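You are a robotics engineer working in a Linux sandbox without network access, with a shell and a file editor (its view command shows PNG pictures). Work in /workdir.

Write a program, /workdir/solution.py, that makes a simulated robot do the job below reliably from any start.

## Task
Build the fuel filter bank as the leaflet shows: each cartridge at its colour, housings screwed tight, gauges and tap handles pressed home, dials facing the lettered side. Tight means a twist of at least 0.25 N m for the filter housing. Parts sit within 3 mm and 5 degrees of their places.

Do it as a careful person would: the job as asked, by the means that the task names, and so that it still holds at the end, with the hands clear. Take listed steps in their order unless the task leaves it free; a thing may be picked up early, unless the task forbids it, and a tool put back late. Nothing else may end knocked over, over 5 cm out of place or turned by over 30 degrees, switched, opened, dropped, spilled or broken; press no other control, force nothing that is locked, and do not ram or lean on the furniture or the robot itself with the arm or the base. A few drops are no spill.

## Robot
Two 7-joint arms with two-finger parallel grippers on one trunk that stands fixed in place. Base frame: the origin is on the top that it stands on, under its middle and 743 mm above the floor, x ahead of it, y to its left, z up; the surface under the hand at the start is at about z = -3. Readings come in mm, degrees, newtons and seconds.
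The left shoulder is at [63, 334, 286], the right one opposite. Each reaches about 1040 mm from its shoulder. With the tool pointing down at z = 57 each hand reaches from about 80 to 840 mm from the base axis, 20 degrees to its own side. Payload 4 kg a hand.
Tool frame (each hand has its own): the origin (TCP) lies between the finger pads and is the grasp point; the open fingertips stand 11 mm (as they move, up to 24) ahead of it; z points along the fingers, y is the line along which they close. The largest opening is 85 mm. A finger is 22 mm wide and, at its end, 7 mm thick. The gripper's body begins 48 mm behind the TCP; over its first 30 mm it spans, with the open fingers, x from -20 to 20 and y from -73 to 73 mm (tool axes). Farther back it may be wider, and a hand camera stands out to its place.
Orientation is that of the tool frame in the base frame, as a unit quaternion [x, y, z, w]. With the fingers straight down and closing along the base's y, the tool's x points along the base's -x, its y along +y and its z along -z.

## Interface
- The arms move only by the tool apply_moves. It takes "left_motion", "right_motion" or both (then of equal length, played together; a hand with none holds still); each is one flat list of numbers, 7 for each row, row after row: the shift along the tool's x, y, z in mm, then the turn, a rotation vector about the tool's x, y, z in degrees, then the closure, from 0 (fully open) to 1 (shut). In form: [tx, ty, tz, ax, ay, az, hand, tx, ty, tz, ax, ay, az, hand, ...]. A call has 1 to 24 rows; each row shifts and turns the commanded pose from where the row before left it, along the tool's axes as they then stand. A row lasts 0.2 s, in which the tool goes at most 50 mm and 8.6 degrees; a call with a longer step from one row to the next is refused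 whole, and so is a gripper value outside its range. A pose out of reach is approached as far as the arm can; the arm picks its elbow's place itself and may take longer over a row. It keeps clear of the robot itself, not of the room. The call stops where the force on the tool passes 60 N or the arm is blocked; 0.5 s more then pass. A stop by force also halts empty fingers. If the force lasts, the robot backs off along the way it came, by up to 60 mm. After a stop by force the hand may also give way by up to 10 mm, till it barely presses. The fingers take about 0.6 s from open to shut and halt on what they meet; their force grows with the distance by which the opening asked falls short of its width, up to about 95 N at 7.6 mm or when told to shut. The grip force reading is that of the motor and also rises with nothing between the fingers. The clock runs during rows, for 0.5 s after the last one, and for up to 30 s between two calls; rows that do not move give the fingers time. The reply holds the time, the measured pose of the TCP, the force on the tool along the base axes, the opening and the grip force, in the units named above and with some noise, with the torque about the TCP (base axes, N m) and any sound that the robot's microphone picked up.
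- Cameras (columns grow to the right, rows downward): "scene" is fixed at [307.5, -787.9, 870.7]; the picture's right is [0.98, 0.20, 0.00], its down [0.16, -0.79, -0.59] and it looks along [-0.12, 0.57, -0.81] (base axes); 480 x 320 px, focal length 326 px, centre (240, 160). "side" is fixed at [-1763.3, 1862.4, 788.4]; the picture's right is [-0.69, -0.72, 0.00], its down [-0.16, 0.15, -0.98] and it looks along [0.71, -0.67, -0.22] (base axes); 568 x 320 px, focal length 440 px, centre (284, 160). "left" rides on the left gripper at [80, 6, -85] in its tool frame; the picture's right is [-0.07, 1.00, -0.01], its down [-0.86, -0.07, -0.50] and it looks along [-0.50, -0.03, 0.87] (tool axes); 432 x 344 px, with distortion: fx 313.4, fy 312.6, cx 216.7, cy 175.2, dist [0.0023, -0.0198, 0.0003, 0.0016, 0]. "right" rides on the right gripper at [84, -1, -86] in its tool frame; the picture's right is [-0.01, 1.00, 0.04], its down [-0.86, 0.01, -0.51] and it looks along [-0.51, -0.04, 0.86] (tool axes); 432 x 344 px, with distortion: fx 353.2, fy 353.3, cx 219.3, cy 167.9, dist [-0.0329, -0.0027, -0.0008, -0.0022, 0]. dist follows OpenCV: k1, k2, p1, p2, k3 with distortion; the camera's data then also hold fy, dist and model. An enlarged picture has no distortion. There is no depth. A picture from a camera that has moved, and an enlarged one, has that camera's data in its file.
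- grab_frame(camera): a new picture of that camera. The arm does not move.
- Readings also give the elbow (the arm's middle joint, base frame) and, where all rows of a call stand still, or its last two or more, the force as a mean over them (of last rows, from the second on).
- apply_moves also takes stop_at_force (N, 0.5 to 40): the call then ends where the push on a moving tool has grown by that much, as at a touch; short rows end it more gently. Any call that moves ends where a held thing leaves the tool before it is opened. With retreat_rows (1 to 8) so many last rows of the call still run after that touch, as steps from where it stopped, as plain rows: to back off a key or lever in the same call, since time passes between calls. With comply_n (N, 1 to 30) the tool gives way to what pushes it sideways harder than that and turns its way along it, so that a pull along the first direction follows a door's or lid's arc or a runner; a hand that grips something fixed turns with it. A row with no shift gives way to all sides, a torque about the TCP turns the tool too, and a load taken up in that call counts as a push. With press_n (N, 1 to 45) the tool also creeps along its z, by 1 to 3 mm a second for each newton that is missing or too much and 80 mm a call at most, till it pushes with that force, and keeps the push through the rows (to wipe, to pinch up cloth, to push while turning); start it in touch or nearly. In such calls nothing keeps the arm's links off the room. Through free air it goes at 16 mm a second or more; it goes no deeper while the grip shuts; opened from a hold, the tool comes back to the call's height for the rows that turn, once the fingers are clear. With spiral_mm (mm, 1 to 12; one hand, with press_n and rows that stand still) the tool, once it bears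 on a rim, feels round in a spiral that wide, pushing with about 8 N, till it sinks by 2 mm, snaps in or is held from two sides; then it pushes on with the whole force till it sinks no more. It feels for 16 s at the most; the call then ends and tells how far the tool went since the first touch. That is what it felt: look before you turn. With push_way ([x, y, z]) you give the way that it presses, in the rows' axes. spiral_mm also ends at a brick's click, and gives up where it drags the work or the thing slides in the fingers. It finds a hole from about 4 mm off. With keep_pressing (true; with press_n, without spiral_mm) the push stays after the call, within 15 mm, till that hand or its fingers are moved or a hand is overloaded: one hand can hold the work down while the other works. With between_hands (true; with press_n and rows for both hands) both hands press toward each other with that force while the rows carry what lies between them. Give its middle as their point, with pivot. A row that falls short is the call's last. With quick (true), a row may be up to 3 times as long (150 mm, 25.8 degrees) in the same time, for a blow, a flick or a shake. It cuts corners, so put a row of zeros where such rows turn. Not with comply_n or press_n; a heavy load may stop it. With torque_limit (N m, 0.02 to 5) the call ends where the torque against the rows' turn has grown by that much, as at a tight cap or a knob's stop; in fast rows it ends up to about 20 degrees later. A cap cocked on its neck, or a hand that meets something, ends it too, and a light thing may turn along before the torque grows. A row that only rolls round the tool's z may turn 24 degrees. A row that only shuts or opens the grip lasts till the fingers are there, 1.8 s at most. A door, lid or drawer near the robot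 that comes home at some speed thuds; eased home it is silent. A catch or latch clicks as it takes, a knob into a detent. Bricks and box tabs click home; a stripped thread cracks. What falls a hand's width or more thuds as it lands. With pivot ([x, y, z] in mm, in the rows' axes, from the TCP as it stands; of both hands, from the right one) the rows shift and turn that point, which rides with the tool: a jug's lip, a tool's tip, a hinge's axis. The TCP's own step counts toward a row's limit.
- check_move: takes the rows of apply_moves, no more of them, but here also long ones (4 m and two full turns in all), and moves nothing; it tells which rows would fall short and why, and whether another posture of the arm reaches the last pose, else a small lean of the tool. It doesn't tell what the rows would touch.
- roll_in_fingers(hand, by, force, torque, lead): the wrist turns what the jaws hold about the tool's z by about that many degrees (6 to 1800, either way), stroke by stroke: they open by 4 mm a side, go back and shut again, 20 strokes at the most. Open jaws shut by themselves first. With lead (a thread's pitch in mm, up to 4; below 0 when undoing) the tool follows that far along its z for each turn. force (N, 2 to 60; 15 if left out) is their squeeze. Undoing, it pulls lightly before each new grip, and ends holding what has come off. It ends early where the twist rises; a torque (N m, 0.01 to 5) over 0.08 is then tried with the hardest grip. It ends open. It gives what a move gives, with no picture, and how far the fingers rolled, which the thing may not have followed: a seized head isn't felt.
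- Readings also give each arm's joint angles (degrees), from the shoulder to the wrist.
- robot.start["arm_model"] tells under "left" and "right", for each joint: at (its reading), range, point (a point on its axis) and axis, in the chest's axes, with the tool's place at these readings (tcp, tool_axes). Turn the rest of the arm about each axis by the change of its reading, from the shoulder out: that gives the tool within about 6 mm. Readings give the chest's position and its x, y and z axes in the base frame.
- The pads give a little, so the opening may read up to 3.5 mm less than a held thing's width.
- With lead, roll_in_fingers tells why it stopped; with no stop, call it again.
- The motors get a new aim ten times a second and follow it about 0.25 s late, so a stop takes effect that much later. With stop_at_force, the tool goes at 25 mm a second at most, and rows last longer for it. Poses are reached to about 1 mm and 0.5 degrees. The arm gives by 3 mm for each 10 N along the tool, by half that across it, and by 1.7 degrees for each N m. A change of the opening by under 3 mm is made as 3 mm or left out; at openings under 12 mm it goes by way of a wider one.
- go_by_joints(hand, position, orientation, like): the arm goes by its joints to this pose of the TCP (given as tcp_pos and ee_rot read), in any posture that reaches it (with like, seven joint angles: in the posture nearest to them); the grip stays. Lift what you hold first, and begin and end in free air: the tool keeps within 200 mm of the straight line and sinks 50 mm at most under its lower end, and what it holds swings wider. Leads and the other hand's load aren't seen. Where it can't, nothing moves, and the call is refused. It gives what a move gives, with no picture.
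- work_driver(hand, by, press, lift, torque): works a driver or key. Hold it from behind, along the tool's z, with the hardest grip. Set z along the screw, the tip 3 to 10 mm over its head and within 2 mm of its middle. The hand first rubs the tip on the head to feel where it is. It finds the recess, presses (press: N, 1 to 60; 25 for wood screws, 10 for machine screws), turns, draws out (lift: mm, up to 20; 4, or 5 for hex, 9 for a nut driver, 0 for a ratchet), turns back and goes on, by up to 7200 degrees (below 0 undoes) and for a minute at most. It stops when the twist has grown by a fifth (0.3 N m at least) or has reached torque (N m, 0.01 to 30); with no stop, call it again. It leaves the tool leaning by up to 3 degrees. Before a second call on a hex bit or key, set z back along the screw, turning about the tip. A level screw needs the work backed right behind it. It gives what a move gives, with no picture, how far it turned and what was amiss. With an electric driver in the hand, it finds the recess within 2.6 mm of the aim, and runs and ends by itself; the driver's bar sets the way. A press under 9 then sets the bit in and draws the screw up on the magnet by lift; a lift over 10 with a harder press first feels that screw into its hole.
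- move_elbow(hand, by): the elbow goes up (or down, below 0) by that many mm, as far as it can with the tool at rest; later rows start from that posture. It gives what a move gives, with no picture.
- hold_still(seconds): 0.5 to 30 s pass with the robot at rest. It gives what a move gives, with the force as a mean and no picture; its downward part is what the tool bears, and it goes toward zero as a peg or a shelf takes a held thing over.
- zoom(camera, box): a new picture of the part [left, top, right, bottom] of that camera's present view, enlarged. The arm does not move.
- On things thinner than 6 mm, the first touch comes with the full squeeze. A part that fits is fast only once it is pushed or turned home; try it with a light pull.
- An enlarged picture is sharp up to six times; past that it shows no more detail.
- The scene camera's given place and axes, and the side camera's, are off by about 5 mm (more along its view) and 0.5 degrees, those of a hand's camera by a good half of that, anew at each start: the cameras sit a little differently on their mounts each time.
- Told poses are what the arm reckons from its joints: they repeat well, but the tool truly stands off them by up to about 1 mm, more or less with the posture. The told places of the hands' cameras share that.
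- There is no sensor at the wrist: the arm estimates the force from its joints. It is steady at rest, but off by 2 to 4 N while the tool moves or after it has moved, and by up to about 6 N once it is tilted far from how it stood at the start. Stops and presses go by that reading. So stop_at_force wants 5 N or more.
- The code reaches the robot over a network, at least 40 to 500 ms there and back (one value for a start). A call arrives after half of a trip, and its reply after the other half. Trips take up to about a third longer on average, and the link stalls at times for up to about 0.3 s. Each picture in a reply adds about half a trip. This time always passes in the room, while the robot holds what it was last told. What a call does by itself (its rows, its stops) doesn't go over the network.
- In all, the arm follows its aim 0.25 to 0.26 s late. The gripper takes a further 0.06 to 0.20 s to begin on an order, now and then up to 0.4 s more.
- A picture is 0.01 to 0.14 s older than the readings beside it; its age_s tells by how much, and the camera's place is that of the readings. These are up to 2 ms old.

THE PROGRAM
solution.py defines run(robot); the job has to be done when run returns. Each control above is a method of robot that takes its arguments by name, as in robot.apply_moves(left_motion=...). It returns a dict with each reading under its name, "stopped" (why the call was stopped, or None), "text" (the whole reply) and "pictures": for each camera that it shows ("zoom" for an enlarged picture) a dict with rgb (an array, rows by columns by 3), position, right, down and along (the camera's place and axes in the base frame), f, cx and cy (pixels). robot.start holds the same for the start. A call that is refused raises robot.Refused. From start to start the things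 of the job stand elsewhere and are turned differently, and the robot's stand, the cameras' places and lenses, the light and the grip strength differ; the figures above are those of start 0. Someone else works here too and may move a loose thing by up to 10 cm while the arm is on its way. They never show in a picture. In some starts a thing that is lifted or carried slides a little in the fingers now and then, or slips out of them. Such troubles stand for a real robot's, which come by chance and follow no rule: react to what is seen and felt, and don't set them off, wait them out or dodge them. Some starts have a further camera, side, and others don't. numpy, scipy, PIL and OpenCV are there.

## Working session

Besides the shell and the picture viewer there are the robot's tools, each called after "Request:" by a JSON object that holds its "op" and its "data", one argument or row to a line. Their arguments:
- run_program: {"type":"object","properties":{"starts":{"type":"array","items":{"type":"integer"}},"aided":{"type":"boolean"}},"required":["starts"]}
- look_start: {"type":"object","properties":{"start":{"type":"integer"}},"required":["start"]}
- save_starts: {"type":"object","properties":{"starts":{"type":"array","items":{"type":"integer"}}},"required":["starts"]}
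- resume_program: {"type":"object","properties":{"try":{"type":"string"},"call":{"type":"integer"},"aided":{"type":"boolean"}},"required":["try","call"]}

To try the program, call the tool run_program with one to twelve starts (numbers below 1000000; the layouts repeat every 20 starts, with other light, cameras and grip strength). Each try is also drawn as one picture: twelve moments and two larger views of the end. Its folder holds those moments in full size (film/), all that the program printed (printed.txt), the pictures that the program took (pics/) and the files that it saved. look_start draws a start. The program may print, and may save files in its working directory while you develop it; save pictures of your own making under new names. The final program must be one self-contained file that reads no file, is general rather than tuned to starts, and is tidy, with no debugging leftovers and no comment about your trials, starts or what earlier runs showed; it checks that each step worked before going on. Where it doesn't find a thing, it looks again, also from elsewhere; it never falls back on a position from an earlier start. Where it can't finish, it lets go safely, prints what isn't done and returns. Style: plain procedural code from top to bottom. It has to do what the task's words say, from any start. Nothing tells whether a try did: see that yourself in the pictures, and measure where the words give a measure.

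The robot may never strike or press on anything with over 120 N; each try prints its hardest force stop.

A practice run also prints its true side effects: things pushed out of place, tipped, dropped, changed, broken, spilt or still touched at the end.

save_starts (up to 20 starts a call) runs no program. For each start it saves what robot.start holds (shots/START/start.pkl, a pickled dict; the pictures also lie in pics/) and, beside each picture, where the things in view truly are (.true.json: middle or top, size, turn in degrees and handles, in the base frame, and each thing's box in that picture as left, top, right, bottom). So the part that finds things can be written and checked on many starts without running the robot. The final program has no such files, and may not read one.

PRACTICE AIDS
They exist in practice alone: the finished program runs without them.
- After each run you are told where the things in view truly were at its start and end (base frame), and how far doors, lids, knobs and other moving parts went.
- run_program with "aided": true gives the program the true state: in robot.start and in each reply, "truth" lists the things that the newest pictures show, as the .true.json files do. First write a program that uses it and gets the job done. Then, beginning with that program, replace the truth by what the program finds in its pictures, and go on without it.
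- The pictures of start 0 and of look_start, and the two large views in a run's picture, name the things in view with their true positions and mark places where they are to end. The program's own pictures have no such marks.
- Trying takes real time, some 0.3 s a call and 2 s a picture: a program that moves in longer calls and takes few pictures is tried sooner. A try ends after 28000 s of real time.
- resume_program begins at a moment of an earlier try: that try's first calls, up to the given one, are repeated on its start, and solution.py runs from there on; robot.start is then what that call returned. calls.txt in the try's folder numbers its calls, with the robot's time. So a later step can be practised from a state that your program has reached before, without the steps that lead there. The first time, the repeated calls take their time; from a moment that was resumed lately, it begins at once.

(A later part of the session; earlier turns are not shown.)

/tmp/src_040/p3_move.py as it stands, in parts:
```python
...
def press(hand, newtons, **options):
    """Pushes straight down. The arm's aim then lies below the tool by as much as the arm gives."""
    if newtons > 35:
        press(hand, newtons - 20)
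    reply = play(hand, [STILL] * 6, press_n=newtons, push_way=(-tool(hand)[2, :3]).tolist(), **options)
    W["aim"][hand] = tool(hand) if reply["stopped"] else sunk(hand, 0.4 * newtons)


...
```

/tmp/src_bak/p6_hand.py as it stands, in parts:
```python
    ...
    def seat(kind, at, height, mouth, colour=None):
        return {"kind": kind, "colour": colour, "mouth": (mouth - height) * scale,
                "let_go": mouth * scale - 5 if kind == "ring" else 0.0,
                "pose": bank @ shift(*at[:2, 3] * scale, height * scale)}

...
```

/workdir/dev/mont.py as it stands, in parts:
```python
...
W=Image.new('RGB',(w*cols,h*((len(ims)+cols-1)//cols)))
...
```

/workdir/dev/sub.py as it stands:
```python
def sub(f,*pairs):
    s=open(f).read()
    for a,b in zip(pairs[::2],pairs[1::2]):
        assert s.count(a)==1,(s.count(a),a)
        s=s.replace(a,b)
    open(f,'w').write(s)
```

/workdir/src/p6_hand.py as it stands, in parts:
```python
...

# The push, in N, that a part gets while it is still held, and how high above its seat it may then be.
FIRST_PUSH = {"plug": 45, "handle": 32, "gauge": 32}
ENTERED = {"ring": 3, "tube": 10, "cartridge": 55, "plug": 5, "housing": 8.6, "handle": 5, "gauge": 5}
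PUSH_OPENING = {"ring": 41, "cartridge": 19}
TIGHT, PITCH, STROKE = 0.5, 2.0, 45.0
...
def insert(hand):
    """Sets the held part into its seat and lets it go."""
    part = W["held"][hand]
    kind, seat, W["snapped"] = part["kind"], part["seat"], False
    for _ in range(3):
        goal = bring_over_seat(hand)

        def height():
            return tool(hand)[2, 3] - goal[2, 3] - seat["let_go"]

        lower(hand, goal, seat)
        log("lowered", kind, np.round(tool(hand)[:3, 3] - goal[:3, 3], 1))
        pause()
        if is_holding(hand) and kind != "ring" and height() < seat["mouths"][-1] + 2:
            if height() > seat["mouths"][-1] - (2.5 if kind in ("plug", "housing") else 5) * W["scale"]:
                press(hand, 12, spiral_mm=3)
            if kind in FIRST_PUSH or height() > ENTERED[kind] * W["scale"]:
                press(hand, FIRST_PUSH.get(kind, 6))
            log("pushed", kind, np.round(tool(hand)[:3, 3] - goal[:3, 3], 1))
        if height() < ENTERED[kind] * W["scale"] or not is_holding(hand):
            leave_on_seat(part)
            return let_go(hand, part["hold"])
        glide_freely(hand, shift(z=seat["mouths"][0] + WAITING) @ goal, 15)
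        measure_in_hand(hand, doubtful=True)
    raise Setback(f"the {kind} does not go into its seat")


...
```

View /workdir/runs/042_start126/film.png

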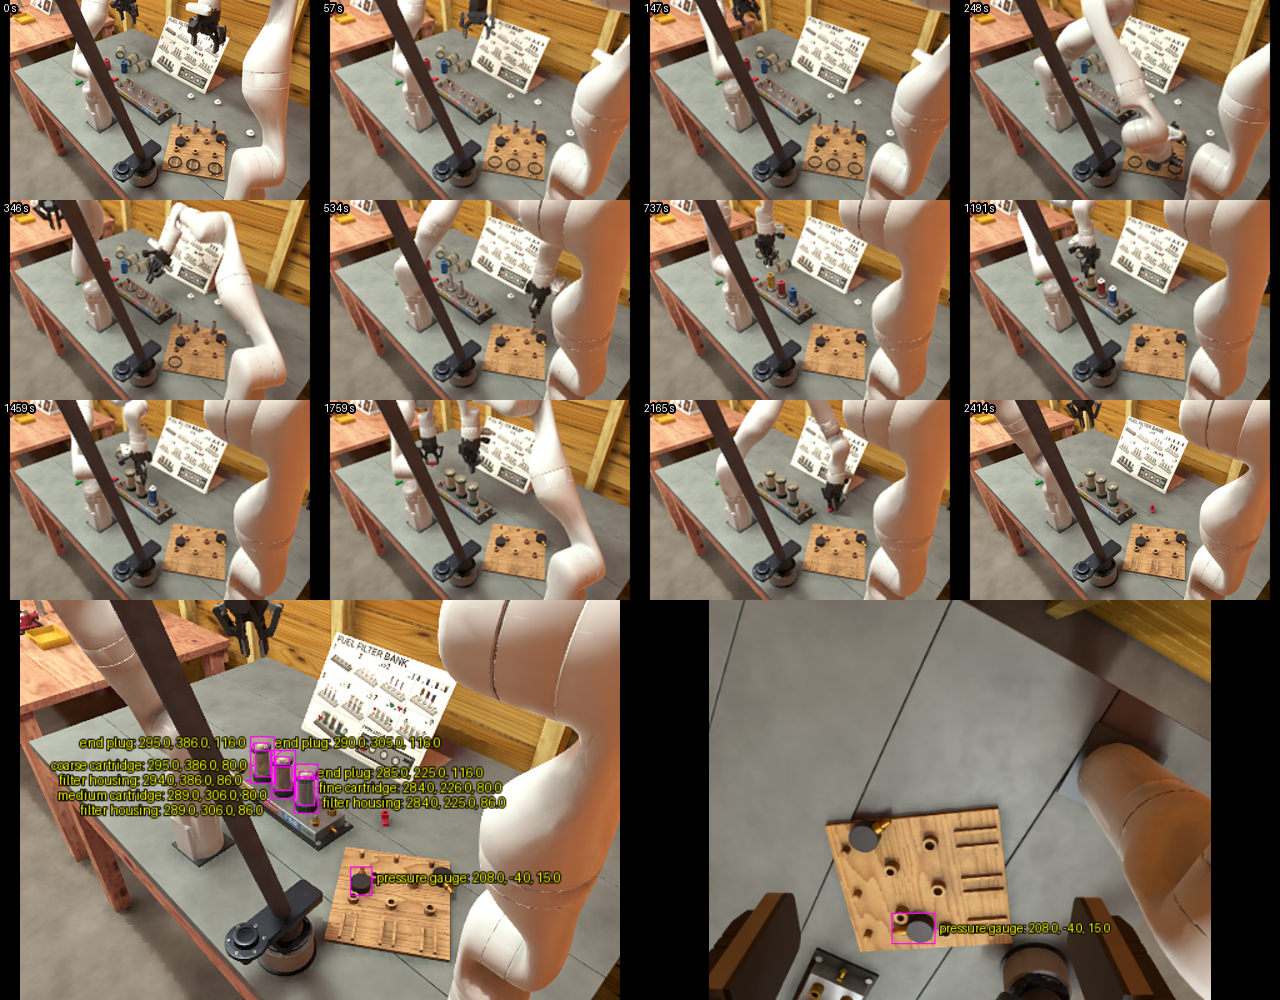

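```bash
cd /workdir && python3 - <<'EOF'
exec(open('dev/sub.py').read())
sub('src/p6_hand.py',
'''# The push, in N, that a part gets while it is still held, and how high above its seat it may then be.
FIRST_PUSH = {"plug": 45, "handle": 32, "gauge": 32}
ENTERED = {"ring": 3, "tube": 10, "cartridge": 55, "plug": 5, "housing": 8.6, "handle": 5, "gauge": 5}
''','''# Heights above its seat: over the first a part is caught at the mouth, and under the second it may be let go.
CAUGHT = {"tube": 10, "cartridge": 50, "plug": 8.7, "housing": 8, "handle": 7.5, "gauge": 7.9}
ENTERED = {"ring": 3, "tube": 10, "cartridge": 60, "plug": 5, "housing": 8.6, "handle": 5, "gauge": 5}

# The push, in N, that a part gets while it is still held.
FIRST_PUSH = {"plug": 45, "handle": 32, "gauge": 32}
''',
'''            if height() > seat["mouths"][-1] - (2.5 if kind in ("plug", "housing") else 5) * W["scale"]:
                press(hand, 12, spiral_mm=3)
''','''            if height() > CAUGHT[kind] * W["scale"]:
                press(hand, 8 if kind == "cartridge" else 12, spiral_mm=3)
''')
EOF
python3 dev/mont.py v/m.png 6 0.5 0 runs/042_start126/pics/{848,861,875,883,886,891,904,921,934,944,962,971,975,980,985,999,1009,1013,1017,1021,1035,1048,1060,1063}_zoom.png;  python3 dev/mont.py v/m2.png 6 0.5 0 runs/042_start126/pics/{1076,1084,1088,1103,1107,1112,1122,1126,1141,1149,1153,1158,1162,1167,1179,1183,1188,1191}_zoom.png
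```

```text
(no output)
```

View /workdir/v/m.png

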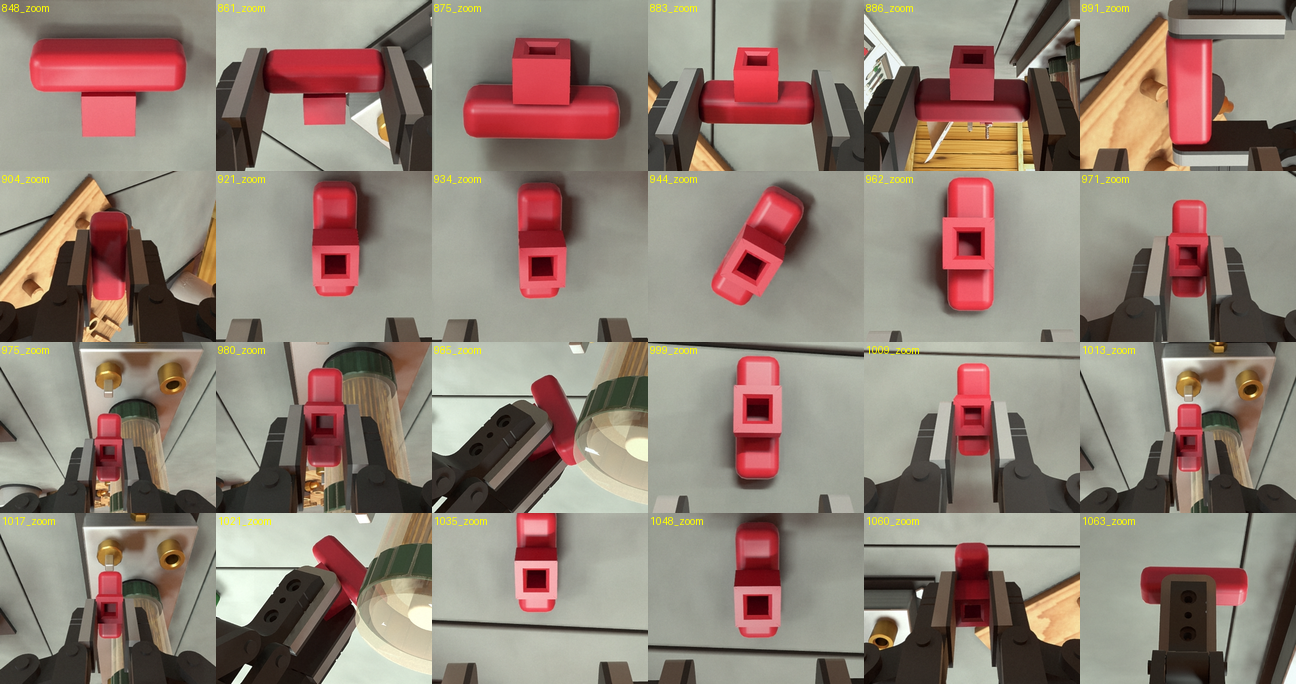

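View /workdir/v/m2.png

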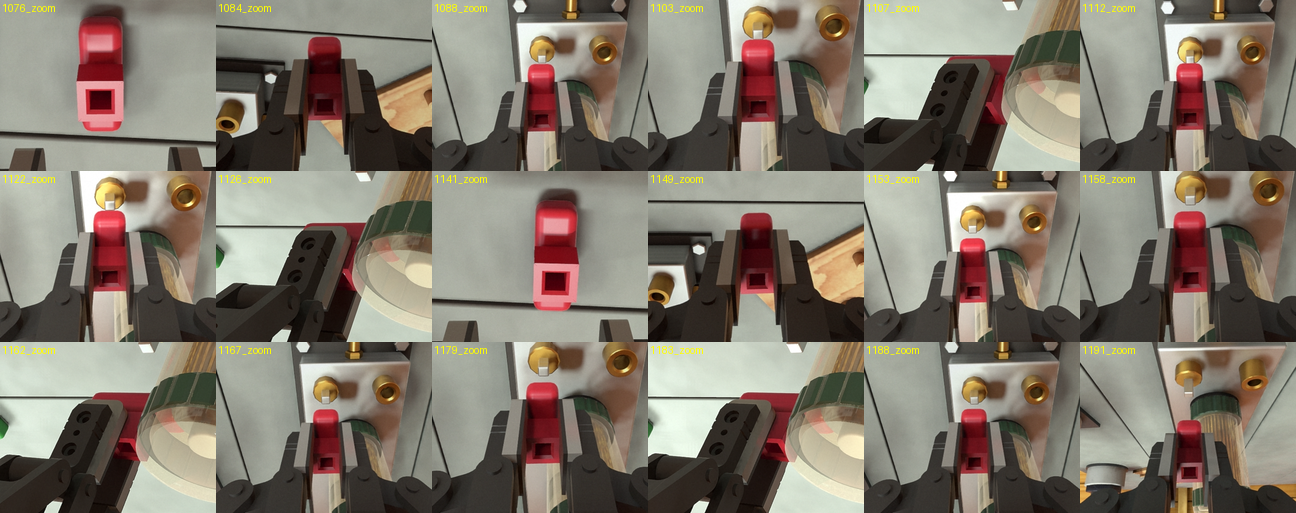

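```bash
cd /workdir; sed -n 138,186p src/p4b_find.py; sed -n 204,253p src/p4b_find.py; sed -n 1,25p src/p4c_survey.py; sed -n 54,180p src/p4c_survey.py; sed -n 126,218p src/p5_plan.py
```

```text
              "plug": [(180, 0, 1), (45, 0, 360), (131.5, 0, 360)], "housing": [(180, 0, 1)], "handle": [(0, 46, 360)],
              "gauge": [(-90, 0, 360), (0, 69, 360), (0, 0, 180)]}


def height_of(kind):
    return corners_of(W["shapes"][kind])[:, 2].max()


def middle_of(part):
    return apply(part["pose"], (0, 0, height_of(part["kind"]) / 2))


def sort_of(thing):
    return thing["kind"], thing["colour"]


def swapped(part):
    """The part's pose with its ends swapped."""
    return part["pose"] @ shift(z=height_of(part["kind"])) @ turn(x=180)


def resting_poses(kind, rare):
    """For each way of resting, the poses with the part's middle at the origin, and the height of that middle."""
    for x, y, period in USUAL_RESTS[kind] + RARE_RESTS[kind] * rare:
        pose = turn(x, y) @ shift(z=-height_of(kind) / 2)
        step = 15 if kind in ("plug", "handle") else 7.5
        yield ([turn(z=spin) @ pose for spin in np.arange(0, period, step)],
               -corners_of(placed(W["shapes"][kind], pose))[:, 2].min())


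def probes_of(kind, colour, pose):
    """Points of a part, and the paint that is seen in their direction."""
    def circle(paint, z, radius):
        return [(paint, apply(turn(z=spin), (radius, 0, z))) for spin in range(0, 360, 90)]

    def along_top(paint, heights):
        return [(paint, apply(shift(z=z) @ turn(z=spin), 23 * pose[2, :3])) for z in heights for spin in (-25, 25)]

    upright, face_up = abs(pose[2, 2]) > 0.9, pose[2, 1] < -0.7
    probes = {"ring": circle("dark", 2.5, 22.2),
              "tube": (circle("black", 65, 1.5) if upright else circle("steel", 20, 3)) + circle("steel", 55, 7),
              "cartridge": circle(colour, 12, 11.5) + circle(colour, 60, 11.5),
              "plug": circle("white", 13, 11) + circle("white", 18, 2),
              "housing": (circle("amber", 98, 11) + circle("amber", 50, 20) + circle("moss", 82, 23.5) if upright else
                          along_top("moss", (3, 12, 82, 88)) + along_top("amber", (20, 50, 95))),
              "handle": circle(colour, 6, 3) + [(colour, (x, 0, 19)) for x in (-17, -8, 8, 17)],
              "gauge": [("brass", (0, 0, z)) for z in (3, 7, 11, 15)] + circle("white" if face_up else "dark", 42, 7)}
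    return [(paint, np.array(point) * W["scale"]) for paint, point in probes[kind]]



def busy_pixels(view, paint, size):
    """Pixels with this paint and with edges of most directions within size pixels of them."""
    window = np.ones((size // 2 | 1,) * 2)
    maps = [view["paints"][list(PAINTS).index(paint)] & view["seen"], *(view["edges"][0] > 153)]
    near = [cv2.dilate(layer[::2, ::2].astype(np.uint8), window) for layer in maps]
    return 2 * np.argwhere((near[0] > 0) & (sum(near[1:]) > 4) & view["seen"][::2, ::2])[:, ::-1]


def has_room(part):
    """Whether the part would not stick in the bench or in any other thing; a tube may stand on a peg of the tray."""
    axis = apply(part["pose"], np.linspace(0, height_of(part["kind"]), 9)[:, None] * UP)
    points = np.vstack([skin(shape_of(part)), axis])
    solids = [solid for solid in obstacles() if all(solid is not peg for peg in W["tray"][6:9])]
    return clearance(points, solids, 0.0) > -5 and corners_of(shape_of(part))[:, 2].min() > W["bench"] - 4


def candidates(kind, colour, views, rare=False, near=None, within=1e4):
    """Parts of this sort that the views may show, each with a score."""
    shape, found = W["shapes"][kind], []
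    for view in views:
        size = int(1.2 * max(height_of(kind), 50) * view["f"] / eye_of(view)[2, 3])
        uv = busy_pixels(view, probes_of(kind, colour, np.eye(4))[0][0], size)
        for rests, height in resting_poses(kind, rare):
            floors = floor_under(spots_under(view, uv, W["bench"] + height + 5))
            if kind == "ring":
                floors += RAIL_HEIGHT * W["scale"] * (np.abs(floors - W["bench"] - TRAY_HEIGHT * W["scale"]) < 2)
            spots = spots_under(view, uv, floors + height)
            spots = spots[(np.abs(spots[:, :2] - (330, W["bank"][1, 3])) < (380, 730)).all(1)]
            spots = spots if near is None else spots[norm(spots - near) < within]
            found += scan(view, shape, probes_of(kind, colour, rests[0]), rests, spots)
    parts, tried = [], []
    for _, pose in sorted(found, key=lambda item: -item[0]):
        part = {"kind": kind, "colour": colour, "pose": pose, "done": False, "tried": []}
        rivals = [other for other in tried if norm(middle_of(other) - middle_of(part)) < 14]
        if len(rivals) > 3 or any(norm(turn_of(inv(other["pose"]) @ pose)) < 25 for other in rivals):
            continue
        tried.append(dict(part))
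        if not has_room(part):
            continue
        seeing = [view for view in views if in_picture(view, project(view, middle_of(part)))]
        seeing = showing(seeing, shape, pose, 0.6)
        options = [(refine(part, seeing, spread, (4, 3, 2, 2))[0], handicap)
                   for spread, handicap in (((3, 3, 0.3, 0.3, 0.3, 6), 0), ((3, 3, 5, 6, 6, 6), 0.04))]
        scores = [likeness(seeing, shape, probes_of(kind, colour, p), p) - handicap for p, handicap in options]
        parts.append(dict(part, pose=options[np.argmax(scores)][0], score=max(scores)))
        if len(parts) >= 2 + 6 * rare + 5 * PART_LIST[kind, colour]:
            break
    return parts


# ---------------------------------------------------------------- looking the bench over

# Till the bench has been looked over, the arms stay above all that may stand on it.
UNSEEN = [block((500, 0, 60), (400, 1000, 70)), block((750, 0, 130), (250, 1000, 140))]

# For each sweep over the bench: the rows that the cameras aim at, and from how far.
SWEEPS = [((490, 330, 170), 440), ((560, 410, 260, 120), 380), ((650, 450, 290, 40), 480)]

# Bearings from which a flat thing's two faces are seen, counted from the normal of one of them.
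BOTH_SIDES = np.array([0, 180, 35, -35, 145, -145])

# The way in which each label's log(red / green) and log(blue / green) differ from grey.
LABEL_HUES = {"yellow": (0.1, -1), "red": (1, 0.1), "blue": (-0.6, 0.8)}


def view_of(target, away, hands=None, points=None, margin=8.0, **angles):
    """A list with one view of the target, from the first free hand that gets there; empty if none does."""
    for hand in hands or (HANDS if target[1] >= 0 else HANDS[::-1]):
        if not W["held"][hand] and aim_camera(hand, np.array(target, float), away, **angles):
            return [look(hand, points, margin)]
    return []




def confirm(part, views):
    """Corrects a loose part's pose by close views. Returns how well the last of them shows it, from 0 to 1."""
    upright = abs(part["pose"][2, 2]) > 0.995
    turning = not upright or part["kind"] in SEAT_TURNS
    flat, leaning = (3, 3, 0.7, 0.3, 0.3, 4 if turning else 0.01), (4, 4, 3, 7, 7, 5)
    trials = [(part["pose"], flat, 0)]
    if part["kind"] in ("plug", "housing"):
        trials.append((swapped(part), flat, 0.03))
    if turning:
        trials += [(nudge(part["pose"], (0, 0, 0, 0, 0, spin), middle_of(part)), flat, 0.01) for spin in (-8, 8)]
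    if not upright or part["kind"] in ("ring", "plug"):
        trials += [(nudge(part["pose"], (0, 0, abs(x + y) / 5, x, y, 0), middle_of(part)), leaning, 0.08)
                   for x, y in ((0, 0), (16, 0), (-16, 0), (0, 16), (0, -16))]
    trials += [(shift(x, y) @ part["pose"], flat, 0.12) for x in (-4, 4) for y in (-4, 4)]
    results = []
    for pose, spread, handicap in trials:
        if any(score > 0.92 - handicap for score, _ in results):
            continue
        for view in views:
            reach = int(np.clip(4 * view["f"] / norm(eye_of(view)[:3, 3] - middle_of(part)), 8, 20))
            pose, share = refine(part, [view], spread, (reach, 12) + FINE, pose)
        results.append((share - handicap, pose))
    score, pose = max(results, key=lambda result: result[0])
    log("confirm", part["kind"], np.round(middle_of(part)), [round(r[0], 2) for r in results], np.round(middle_of(dict(part, pose=pose)) - middle_of(part), 1), np.round(turn_of(pose @ inv(part["pose"]))))
    note_part("confirm", part, views[-1], pose, score)
    if score > 0.5:
        part["pose"] = pose
    return score


def unhidden(part, view):
    """The share of a part's outline that nothing hides in this view."""
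    shape, pose = W["shapes"][part["kind"]], inv(eye_of(view)) @ part["pose"]
    free, whole = (len(outline(shape, pose, view, screens)[0]) for screens in (screens_in(view, beside(part)), []))
    return free / max(whole, 1)


def inspect(part):
    """Takes a close look at a part, from a second side if need be. Tells whether it is there."""
    for bearings in ((90, 135, 45, 180), (270, 225, 315, 0)):
        views = view_of(middle_of(part), 320, points=corners_of(shape_of(part)), leans=(22, 12), bearings=bearings)
        if views and confirm(part, views) * min(1, unhidden(part, views[0]) / 0.8) > 0.55:
            return True
    return False


def find_dial(gauge):
    """Looks at one face of a gauge, and turns its pose so that the printed face is the dial: the back is plain."""
    across, lying = heading(gauge["pose"][:3, 1]), abs(gauge["pose"][2, 1]) > 0.7
    for view in view_of(middle_of(gauge), 300, points=corners_of(shape_of(gauge)),
                        leans=(22, 12) if lying else (55, 40), bearings=across + BOTH_SIDES):
        if confirm(gauge, [view]) > 0.5:
            side = np.sign((inv(gauge["pose"]) @ eye_of(view))[1, 3])
            face = [(x, 9 * side, 41.7 + z) for x in range(-15, 16) for z in range(-15, 16) if np.hypot(x, z) < 15]
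            uv = project(view, apply(gauge["pose"] @ magnify(W["scale"]), face))
            contrast = np.hypot(*(sample(slope, uv[None])[0, :, 1] for slope in view["slopes"]))
            log("dial", side, np.round(np.percentile(contrast, (50, 80, 90, 95)), 1))
            if (np.percentile(contrast, 90) > 8) != (side < 0):
                gauge["pose"] = gauge["pose"] @ turn(z=180)


def loose_parts(seat=None):
    """The parts that lie about; given a seat, those that would fit it."""
    return [part for part in W["parts"] if not part["done"] and all(part is not held for held in W["held"].values())
            and (not seat or sort_of(part) == sort_of(seat))]


def forget(part):
    W["lost_at"].append(middle_of(part))
    W["parts"] = [other for other in W["parts"] if other is not part]


def vanished(views, but=None):
    """The loose parts that are not where they were, though these views would show them."""
    gone = []
    for part in loose_parts():
        shares = [refine(part, [view], (1.5, 1.5, 0.3, 0.3, 0.3, 2), (5, 3, 2))[1]
                  for view in showing(views, shape_of(part), np.eye(4), 0.9) if unhidden(part, view) > 0.75]
        if shares:
            log("still", part["kind"], np.round(middle_of(part)), np.round(shares, 2))
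        if max(shares, default=1) < 0.45 and part is not but:
            gone.append(part)
    return gone


def missing_sorts():
    return [sort for sort, count in PART_LIST.items() if sum(sort_of(part) == sort for part in W["parts"]) < count]


def take_stock(views, rare, near=None, within=1e4):
    """Brings the list of parts up to date by these views. What is not plain in them is looked at closely."""
    views = [prepare(view, W["leaflet"]) for view in views]
    if rare:
        follow_tray(views)
    for part in vanished(views):
        forget(part)
    found = [part for sort in missing_sorts() for part in candidates(*sort, views, rare, near, within)]
    doubts = 0
    for part in sorted(found, key=lambda candidate: -candidate["score"]):
        taken = any(norm(middle_of(other) - middle_of(part)) < 12 for other in W["parts"])
        if sort_of(part) not in missing_sorts() or taken or not has_room(part):
            continue
        log("candidate", sort_of(part), np.round(middle_of(part)), round(part["score"], 2))
        if part["score"] > 0.66 or part["score"] > 0.3 and doubts < 4 + 4 * rare and inspect(part) and has_room(part):
            W["parts"].append(part)
            if part["kind"] == "gauge":
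                find_dial(part)
        else:
            doubts += 1


def search():
    """Looks for the parts that are missing: round the spot where one got lost, then all over the bench."""
    for x, y, _ in itertools.islice(W["lost_at"], 6):
        if missing_sorts():
            spot, views = np.array([x, y, W["bench"]]), []
            for spin in (90, 270):
                views += view_of(spot, 360, spins=range(spin - 60, spin + 61, 30))
            take_stock(views, True, spot, 260)
    for xs, away in SWEEPS[1:] + SWEEPS[:1]:
        if missing_sorts():
            take_stock(sweep(xs, W["bank"][1, 3] + np.linspace(-560, 560, 6), away), rare=True)
    W["lost_at"] = []


def meeting_places(giver, part, hold, taken):
    """Poses of the part at which the hands could meet, each from its own side; low over free bench comes first."""
    ways = {giver: hold["pose"][:3, 2], OTHER[giver]: taken["pose"][:3, 2]}
    sideways = ways["right"] - ways["left"]
    downward = ways["right"] + ways["left"] - 0.01 * hold["pose"][:3, 0]
    centred = inv(frame(taken["pose"][:3, 3], sideways, downward))
    solids, places = obstacles(but=part), []
    for x, y in itertools.product((250, 330, 410), (0, -90, 90)):
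        crowding = 80 - clearance(np.array([[x, y, W["bench"] + 30]]), solids, 80)
        for z, spin, lean in itertools.product((130, 200, 280), (0, -25, 25), (0, 30)):
            pose = shift(x, y, z) @ turn(z=spin) @ turn(y=-lean) @ frame((0, 0, 0), (0, 1, 0), -UP) @ centred
            places.append((crowding + 0.4 * z + abs(spin) + lean + 0.1 * abs(y) + 0.1 * abs(x - 380), pose))
    return [pose for _, pose in sorted(places, key=lambda place: place[0])]


def handover_plan(giver, part, hold):
    """How the other hand can take the part by its top from this hold and fit it, or None."""
    taker, solids = OTHER[giver], obstacles(but=part)
    giving = placed(hand_shape(hold["width"]), hold["pose"])
    options = []
    for taken in top_holds(part["kind"], 16):
        if abs(taken["tilt"]) <= 12 and taken["spin"] % 30 == hold["spin"] % 30 or part["kind"] in SEAT_TURNS:
            points = apply(taken["pose"], hand_skin(round(taken["open"])))
            gap = clearance(points, giving, 15)
            facing = taken["pose"][:3, 0] @ hold["pose"][:3, 2]
            if gap > 3:
                options.append((2.5 * abs(taken["tilt"]) - 3 * gap + 10 * abs(facing), taken))
    for cost, taken in sorted(options, key=lambda option: option[0])[:10]:
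        fitting = seat_plan(taker, part, taken)
        if not fitting:
            continue
        for place in meeting_places(giver, part, hold, taken)[:60]:
            ways = {giver: [place @ hold["pose"] @ shift(z=-back) for back in (0, APPROACH)],
                    taker: [place @ taken["pose"] @ shift(z=-back) for back in (APPROACH, 0)]}
            points = np.vstack([apply(pose, hand_skin(60)) for poses in ways.values() for pose in poses])
            if clearance(points, solids, 30) < 30 or points[:, 2].min() < W["bench"] + 40:
                continue
            angles = {hand: posture_for(hand, poses) for hand, poses in ways.items()}
            if all(a is not None for a in angles.values()):
                return {"cost": 130 + cost + fitting["cost"], "hold": taken, "angles": angles}
    return None


def equal_poses(part):
    """The part's pose, and that with its ends swapped where they are alike; x lies level where any turn will do."""
    poses = [part["pose"]]
    if part["kind"] in ("ring", "tube", "cartridge"):
        poses.append(swapped(part))
    if part["kind"] not in SEAT_TURNS:
        poses = [frame(p[:3, 3], p[:3, 2], np.cross(UP, p[:3, 2]) + (1e-4, 0, 0)) for p in poses]
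    return poses


def pick_plan(part):
    """The cheapest hand and hold with which the part can be picked up and brought to its seat, or None."""
    kind, solids, options = part["kind"], obstacles(but=part), []
    around, foot = beside(part), corners_of(shape_of(part))[:, 2].min()
    for pose, slack in itertools.product(equal_poses(part), (8,) if kind == "ring" else (16, 7)):
        for hold in top_holds(kind, slack) + side_holds(kind, slack, pose):
            lean = slant(pose @ hold["pose"])
            cost = lean + (16 - slack) + (0 if hold["top"] else 20 * hold["rank"])
            if lean < 50:
                options.append((cost + (2.5 * abs(hold["tilt"]) if hold["top"] else 85), cost, pose, hold))
    best, onward = None, {}
    for least, cost, pose, hold in sorted(options, key=lambda option: option[0]):
        if best and least > best["cost"] - 10:
            break
        at = pose @ hold["pose"]
        gap = hand_clearance(at, hold, around)
        squeeze = 5 * (9 - gap) + 15 * sum(norm(turn_of(inv(at) @ tried)) < 20 for tried in part["tried"])
        if gap < 1 or best and least + squeeze > best["cost"] - 10:
            continue
        points = apply(at, hand_skin(round(hold["width"])))
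        if points[:, 2].min() < min(W["bench"], foot) or clearance(points, solids, 1) < 0:
            continue
        for hand in HANDS:
            angles = posture_for(hand, [at @ shift(z=-APPROACH), at, shift(z=LIFT) @ at])
            if angles is None:
                continue
            total = least + squeeze
            if part["seat"]:
                key = (hand, *inv(hold["pose"])[:3, 1 if kind in SEAT_TURNS else 2:].round(2).flat)
                if key not in onward:
                    onward[key] = (seat_plan if hold["top"] else handover_plan)(hand, part, hold)
                if not onward[key]:
                    continue
                following = onward[key]["angles"] if hold["top"] else onward[key]["angles"][hand]
                total = cost + squeeze + onward[key]["cost"] + 0.08 * np.abs(angles - following).max()
            if not best or total < best["cost"]:
                best = {"cost": total, "part": part, "hand": hand, "hold": hold, "pose": pose, "angles": angles}
    return best
```

```bash
cd /workdir && sed -n 130,139p src/p4b_find.py; sed -n 96,150p src/p0_geom.py; sed -n 96,112p src/p1_shapes.py; sed -n 4,20p src/p4a_scan.py; sed -n 58,120p src/p4a_scan.py; sed -n 326,360p src/p3_move.py; cat dev/t_dialup.py
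```

```text
             ("handle", "green"): 1, ("gauge", None): 2}

# The ways in which each kind can rest on a flat top: its turn about x and y, and the turn about the vertical
# after which it looks the same again. The rare ones come of a fall.
USUAL_RESTS = {"ring": [(0, 0, 1)], "tube": [(0, 0, 1)], "cartridge": [(0, 0, 1)], "plug": [(0, 0, 1)],
               "housing": [(0, 0, 1), (90, 0, 360)], "handle": [(0, 0, 180), (180, 0, 180), (90, 0, 360)],
               "gauge": [(90, 0, 360)]}
RARE_RESTS = {"ring": [], "tube": [(90, 0, 180)], "cartridge": [(90, 0, 180)],
              "plug": [(180, 0, 1), (45, 0, 360), (131.5, 0, 360)], "housing": [(180, 0, 1)], "handle": [(0, 46, 360)],
              "gauge": [(-90, 0, 360), (0, 69, 360), (0, 0, 180)]}
# and a box or cylinder round them, which serves for distances and for what it hides.

def block(centre, half, pose=np.eye(4)):
    corners = np.array(list(itertools.product((-1, 1), repeat=3))) * half
    return {"pose": pose @ shift(*centre), "half": np.array(half, float), "round": False, "corners": corners}


def lathe(profile, pose=np.eye(4)):
    """A turned solid from (z, radius) pairs; a single pair makes a flat rim."""
    z, r = np.array(profile, float).T
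    middle = (z.min() + z.max()) / 2
    a = np.radians(np.arange(0, 360, 7.5))
    corners = np.vstack([np.column_stack([q * np.cos(a), q * np.sin(a), 0 * a + h - middle]) for h, q in zip(z, r)])
    return {"pose": pose @ shift(z=middle), "half": np.array([r.max(), r.max(), z.max() - middle]),
            "round": True, "corners": corners}


def rod(radius, low, high, pose=np.eye(4)):
    return lathe([(low, radius), (high, radius)], pose)


def placed(shape, pose):
    return [dict(solid, pose=pose @ solid["pose"]) for solid in shape]


def scaled(shape, scale):
    return [dict(solid, pose=shift(*solid["pose"][:3, 3] * (scale - 1)) @ solid["pose"],
                 half=solid["half"] * scale, corners=solid["corners"] * scale) for solid in shape]


def corners_of(shape):
    return np.vstack([apply(solid["pose"], solid["corners"]) for solid in shape])


def distance(solid, points):
    """Signed distance of points from a solid."""
    local = (points - solid["pose"][:3, 3]) @ solid["pose"][:3, :3]
    over = np.abs(local) - solid["half"]
    if solid["round"]:
        over = np.stack([norm(local[..., :2]) - solid["half"][0], over[..., 2]], -1)
    return norm(np.maximum(over, 0)) + np.minimum(over.max(-1), 0)


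def hides(solid, points, eye, margin=0.0):
    """Whether the solid stands between each point and the eye."""
    start = (points - solid["pose"][:3, 3]) @ solid["pose"][:3, :3]
    way = (eye - points) @ solid["pose"][:3, :3] + 1e-9
    half = solid["half"] + margin
    low, high = np.sort([(-half - start) / way, (half - start) / way], axis=0)
    if solid["round"]:
        a, b = (way[:, :2] ** 2).sum(1), (way[:, :2] * start[:, :2]).sum(1)
        root = np.sqrt(np.maximum(b * b - a * ((start[:, :2] ** 2).sum(1) - half[0] ** 2), 0))
        low[:, 0], high[:, 0] = (-b - root) / a, (-b + root) / a
    return np.minimum(high.min(1), 1) > np.maximum(low.max(1), 0.002)



def skin(shape):
    """Points spread over the surface of a shape."""
    points = []
    for solid in shape:
        half = solid["half"]
        mesh = np.array(list(itertools.product(
            *[np.linspace(-1, 1, 2 + int(2 * h / np.clip(half.min() + 4, 8, 20))) for h in half])))
        mesh = mesh[np.abs(mesh).max(1) == 1]
        if solid["round"]:
            mesh[:, :2] = unit(mesh[:, :2]) * np.abs(mesh[:, :2]).max(1)[:, None]
        points.append(apply(solid["pose"], mesh * half))
    return np.vstack(points)


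@functools.cache
PAINTS = {
    "red": ((0.5, 3), (-0.75, 0.3), (-9, 9)),
    "yellow": ((0.0, 0.42), (-3, -0.55), (-9, 9)),
    "blue": ((-2, -0.08), (0.22, 3), (-9, 9)),
    "green": ((-3, -0.33), (-2, 0.1), (-9, 9)),
    "moss": ((-0.5, -0.06), (-0.35, 0.06), (-9, 9)),
    "amber": ((0.03, 0.4), (-0.5, -0.05), (-9, 9)),
    "brass": ((0.08, 0.9), (-3, -0.4), (-9, 9)),
    "tan": ((0.09, 0.9), (-3, -0.12), (-9, 9)),
    "white": ((-0.1, 0.2), (-0.22, 0.15), (0.08, 9)),
    "paper": ((0.02, 0.35), (-0.3, 0.06), (-0.3, 9)),
    "steel": ((-0.1, 0.25), (-0.25, 0.15), (-9, 9)),
    "dark": ((-0.15, 0.4), (-0.45, 0.25), (-9, -0.08)),
    "black": ((-0.3, 0.4), (-0.4, 0.3), (-9, -0.8)),
}
DIRECTIONS = 8



def tally(view, maps, layers, points):
    """The mean of the maps' layers at those points of each set that are seen, and the share that is seen."""
    u, v = np.moveaxis(np.clip(project(view, points) + 0.5, 0, view["size"] - 1).astype(int), -1, 0)
    seen = view["seen"][v, u]
    return (maps[layers, v, u] * seen).sum(-1) / np.maximum(seen.sum(-1), 1), seen.mean(-1)


def paint_match(view, probes, pose, spots=np.zeros((1, 3))):
    layers = [list(PAINTS).index(paint) for paint, _ in probes]
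    return tally(view, view["paints"], layers, apply(pose, [point for _, point in probes]) + spots[:, None])


def edge_match(view, shape, pose, spots=np.zeros((1, 3)), slack=0, count=200):
    boundless = dict(view, centre=np.array([5000, 5000]), size=np.array([10000, 10000]))
    points, normals = outline(shape, inv(eye_of(view)) @ pose, boundless, [])
    if not len(points):
        return np.zeros(len(spots)), np.zeros(len(spots))
    chosen = np.linspace(0, len(points) - 1, min(count, len(points))).astype(int)
    layers = np.rint(heading(normals[chosen].T) * DIRECTIONS / 180).astype(int) % DIRECTIONS
    match, seen = tally(view, view["edges"][slack], layers, apply(pose, points[chosen]) + spots[:, None])
    return match / 255, seen


def spots_under(view, uv, heights):
    """Where the rays through these pixels come down to these heights."""
    eye = eye_of(view)
    rays = np.column_stack([(uv - view["centre"]) / view["f"], np.ones(len(uv))]) @ eye[:3, :3].T
    return eye[:3, 3] + rays * ((heights - eye[2, 3]) / np.minimum(rays[:, 2], -0.05))[:, None]


def scan(view, shape, probes, rests, spots):
    """Tries the shape in each resting pose at each spot. Returns the best (score, pose) of each cell and rest."""
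    found = []
    for rest in rests:
        paint, seen = paint_match(view, probes, rest, spots)
        good = (paint >= 0.6) & (seen >= 0.6)
        paint, near = paint[good], spots[good]
        cells = np.floor(near[:, :2] / 90) @ (1, 1000)
        for inside in (cells == number for number in np.unique(cells)):
            middle = near[inside].mean(0)
            edge, seen = edge_match(view, shape, shift(*middle) @ rest, near[inside] - middle, 1, 48)
            scores = edge * (1 + paint[inside]) / 2 * (seen >= 0.75)
            for _ in range(3):
                best = np.argmax(scores)
                if scores[best] > 0.3:
                    found.append((scores[best], shift(*near[inside][best]) @ rest))
                    scores[norm(near[inside] - near[inside][best]) < 15] = 0
    return found


def pooled(matches):
    """The mean of (match, share seen) pairs from several views, by what each has seen."""
    return sum(match * seen for match, seen in matches) / (0.1 + sum(seen for _, seen in matches))


def likeness(views, shape, probes, pose):
    """How well edges and colours agree with the shape at this pose, from 0 to 1, over the views that show it."""
    pairs = [(edge_match(view, shape, pose), paint_match(view, probes, pose)) for view in views]
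    return float(np.sum(pooled([(edge * paint, seen * probed) for (edge, seen), (paint, probed) in pairs])))


def tool_in_camera(hand):
    return inv(W["lens_error"][hand]) @ np.mean(W["mounts"][hand], axis=0)


def look(hand, points=None, margin=8.0):
    """A view from a hand's camera: all it sees, or enlarged round some points."""
    if points is None:
        picture = call("grab_frame", camera=hand)["pictures"][hand]
    else:
        lens = W["robot"].start["pictures"][hand]
        size = np.array(np.shape(lens["rgb"])[1::-1])
        local = apply(tool_in_camera(hand) @ inv(tool(hand)), points)
        uv = pixels({"centre": np.array([lens["cx"], lens["cy"]]), "f": lens["f"]}, local)
        half = np.ptp(uv, axis=0) / 2 + margin * lens["f"] / max(local[:, 2].min(), 50)
        half = size * np.clip((half / size).max(), 1 / 12, 1 / 2)
        middle = np.clip((uv.min(0) + uv.max(0)) / 2, half, size - half)
        box = [int(round(edge)) for edge in (*(middle - half), *(middle + half))]
        picture = call("zoom", camera=hand, box=box)["pictures"]["zoom"]
    view = make_view(hand, picture)
    W["mounts"][hand].append(inv(view["told"]) @ tool(hand))
    view["fingers"] = hand_shape(opening(hand))[6:]
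    view["arms"] = arm_shape(hand, joints(hand))[:1] + arm_shape(OTHER[hand], joints(OTHER[hand]))[:18]
    return view


def screens_in(view, solids=()):
    """The robot's own parts and some further solids, in the frame of the view's camera."""
    eye = inv(eye_of(view))
    screens = placed(view["fingers"], tool_in_camera(view["hand"]))
    for solid in placed(view["arms"] + list(solids), eye):
        centre, radius = solid["pose"][:3, 3], norm(solid["half"])
        if centre[2] < 2 * radius or in_picture(view, pixels(view, centre), -1.5 * radius * view["f"] / centre[2]):
            screens.append(solid)
    return screens

exec(open('/workdir/dev/env.py').read())
import json
loadck('030_start49',18)
def pv(run,name):
    p=json.load(open(f'runs/{run}/pics/{name}.json')); p['rgb']=np.array(Image.open(f'runs/{run}/pics/{name}.png').convert('RGB'))
    v=make_view(name.split('_')[1],p); v['fingers']=hand_shape(85.2)[6:]; v['arms']=[]; return v
run='037_start109'
names=[f[:-4] for f in sorted(os.listdir(f'runs/{run}/pics')) if f.endswith(('left.png','right.png')) and 10<int(f.split('_')[0])<110]
A=[pv(run,n) for n in names]; learn_grey(A)
marks=placed(scaled(BANK_EDGES, W["scale"]), W["bank"])
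T=[(marks,v,lambda x,v=v: inv(v['told']@nudge(np.eye(4),x,(0,0,0))),[]) for v in A if v['hand']=='right' and in_picture(v,project(v,W['bank'][:3,3]))]
val,sh=fit(T,(2,2,2,.4,.4,.4),(8,6,4,3,2,2)); print(val,sh); W['lens_error']['right']=nudge(np.eye(4),val,(0,0,0))
W['parts']=[p for p in W['parts'] if p['done']]
for ns in (('1088_right','1091_right'),('1067_right','1070_right')):
    V=[prepare(pv(run,n),W['leaflet']) for n in ns]
    C=sorted(candidates('gauge',None,V,True),key=lambda c:-c['score'])
    for c in C[:4]: print(np.round(middle_of(c)),round(c['score'],2),np.round(c['pose'][2,:3],1))
g=C[0]; W['parts'].append(g); W['held']={h:None for h in HANDS}
pl=best_pick([g],list_seats()[18]); print(pl and (pl['hand'],pl['cost']))
```

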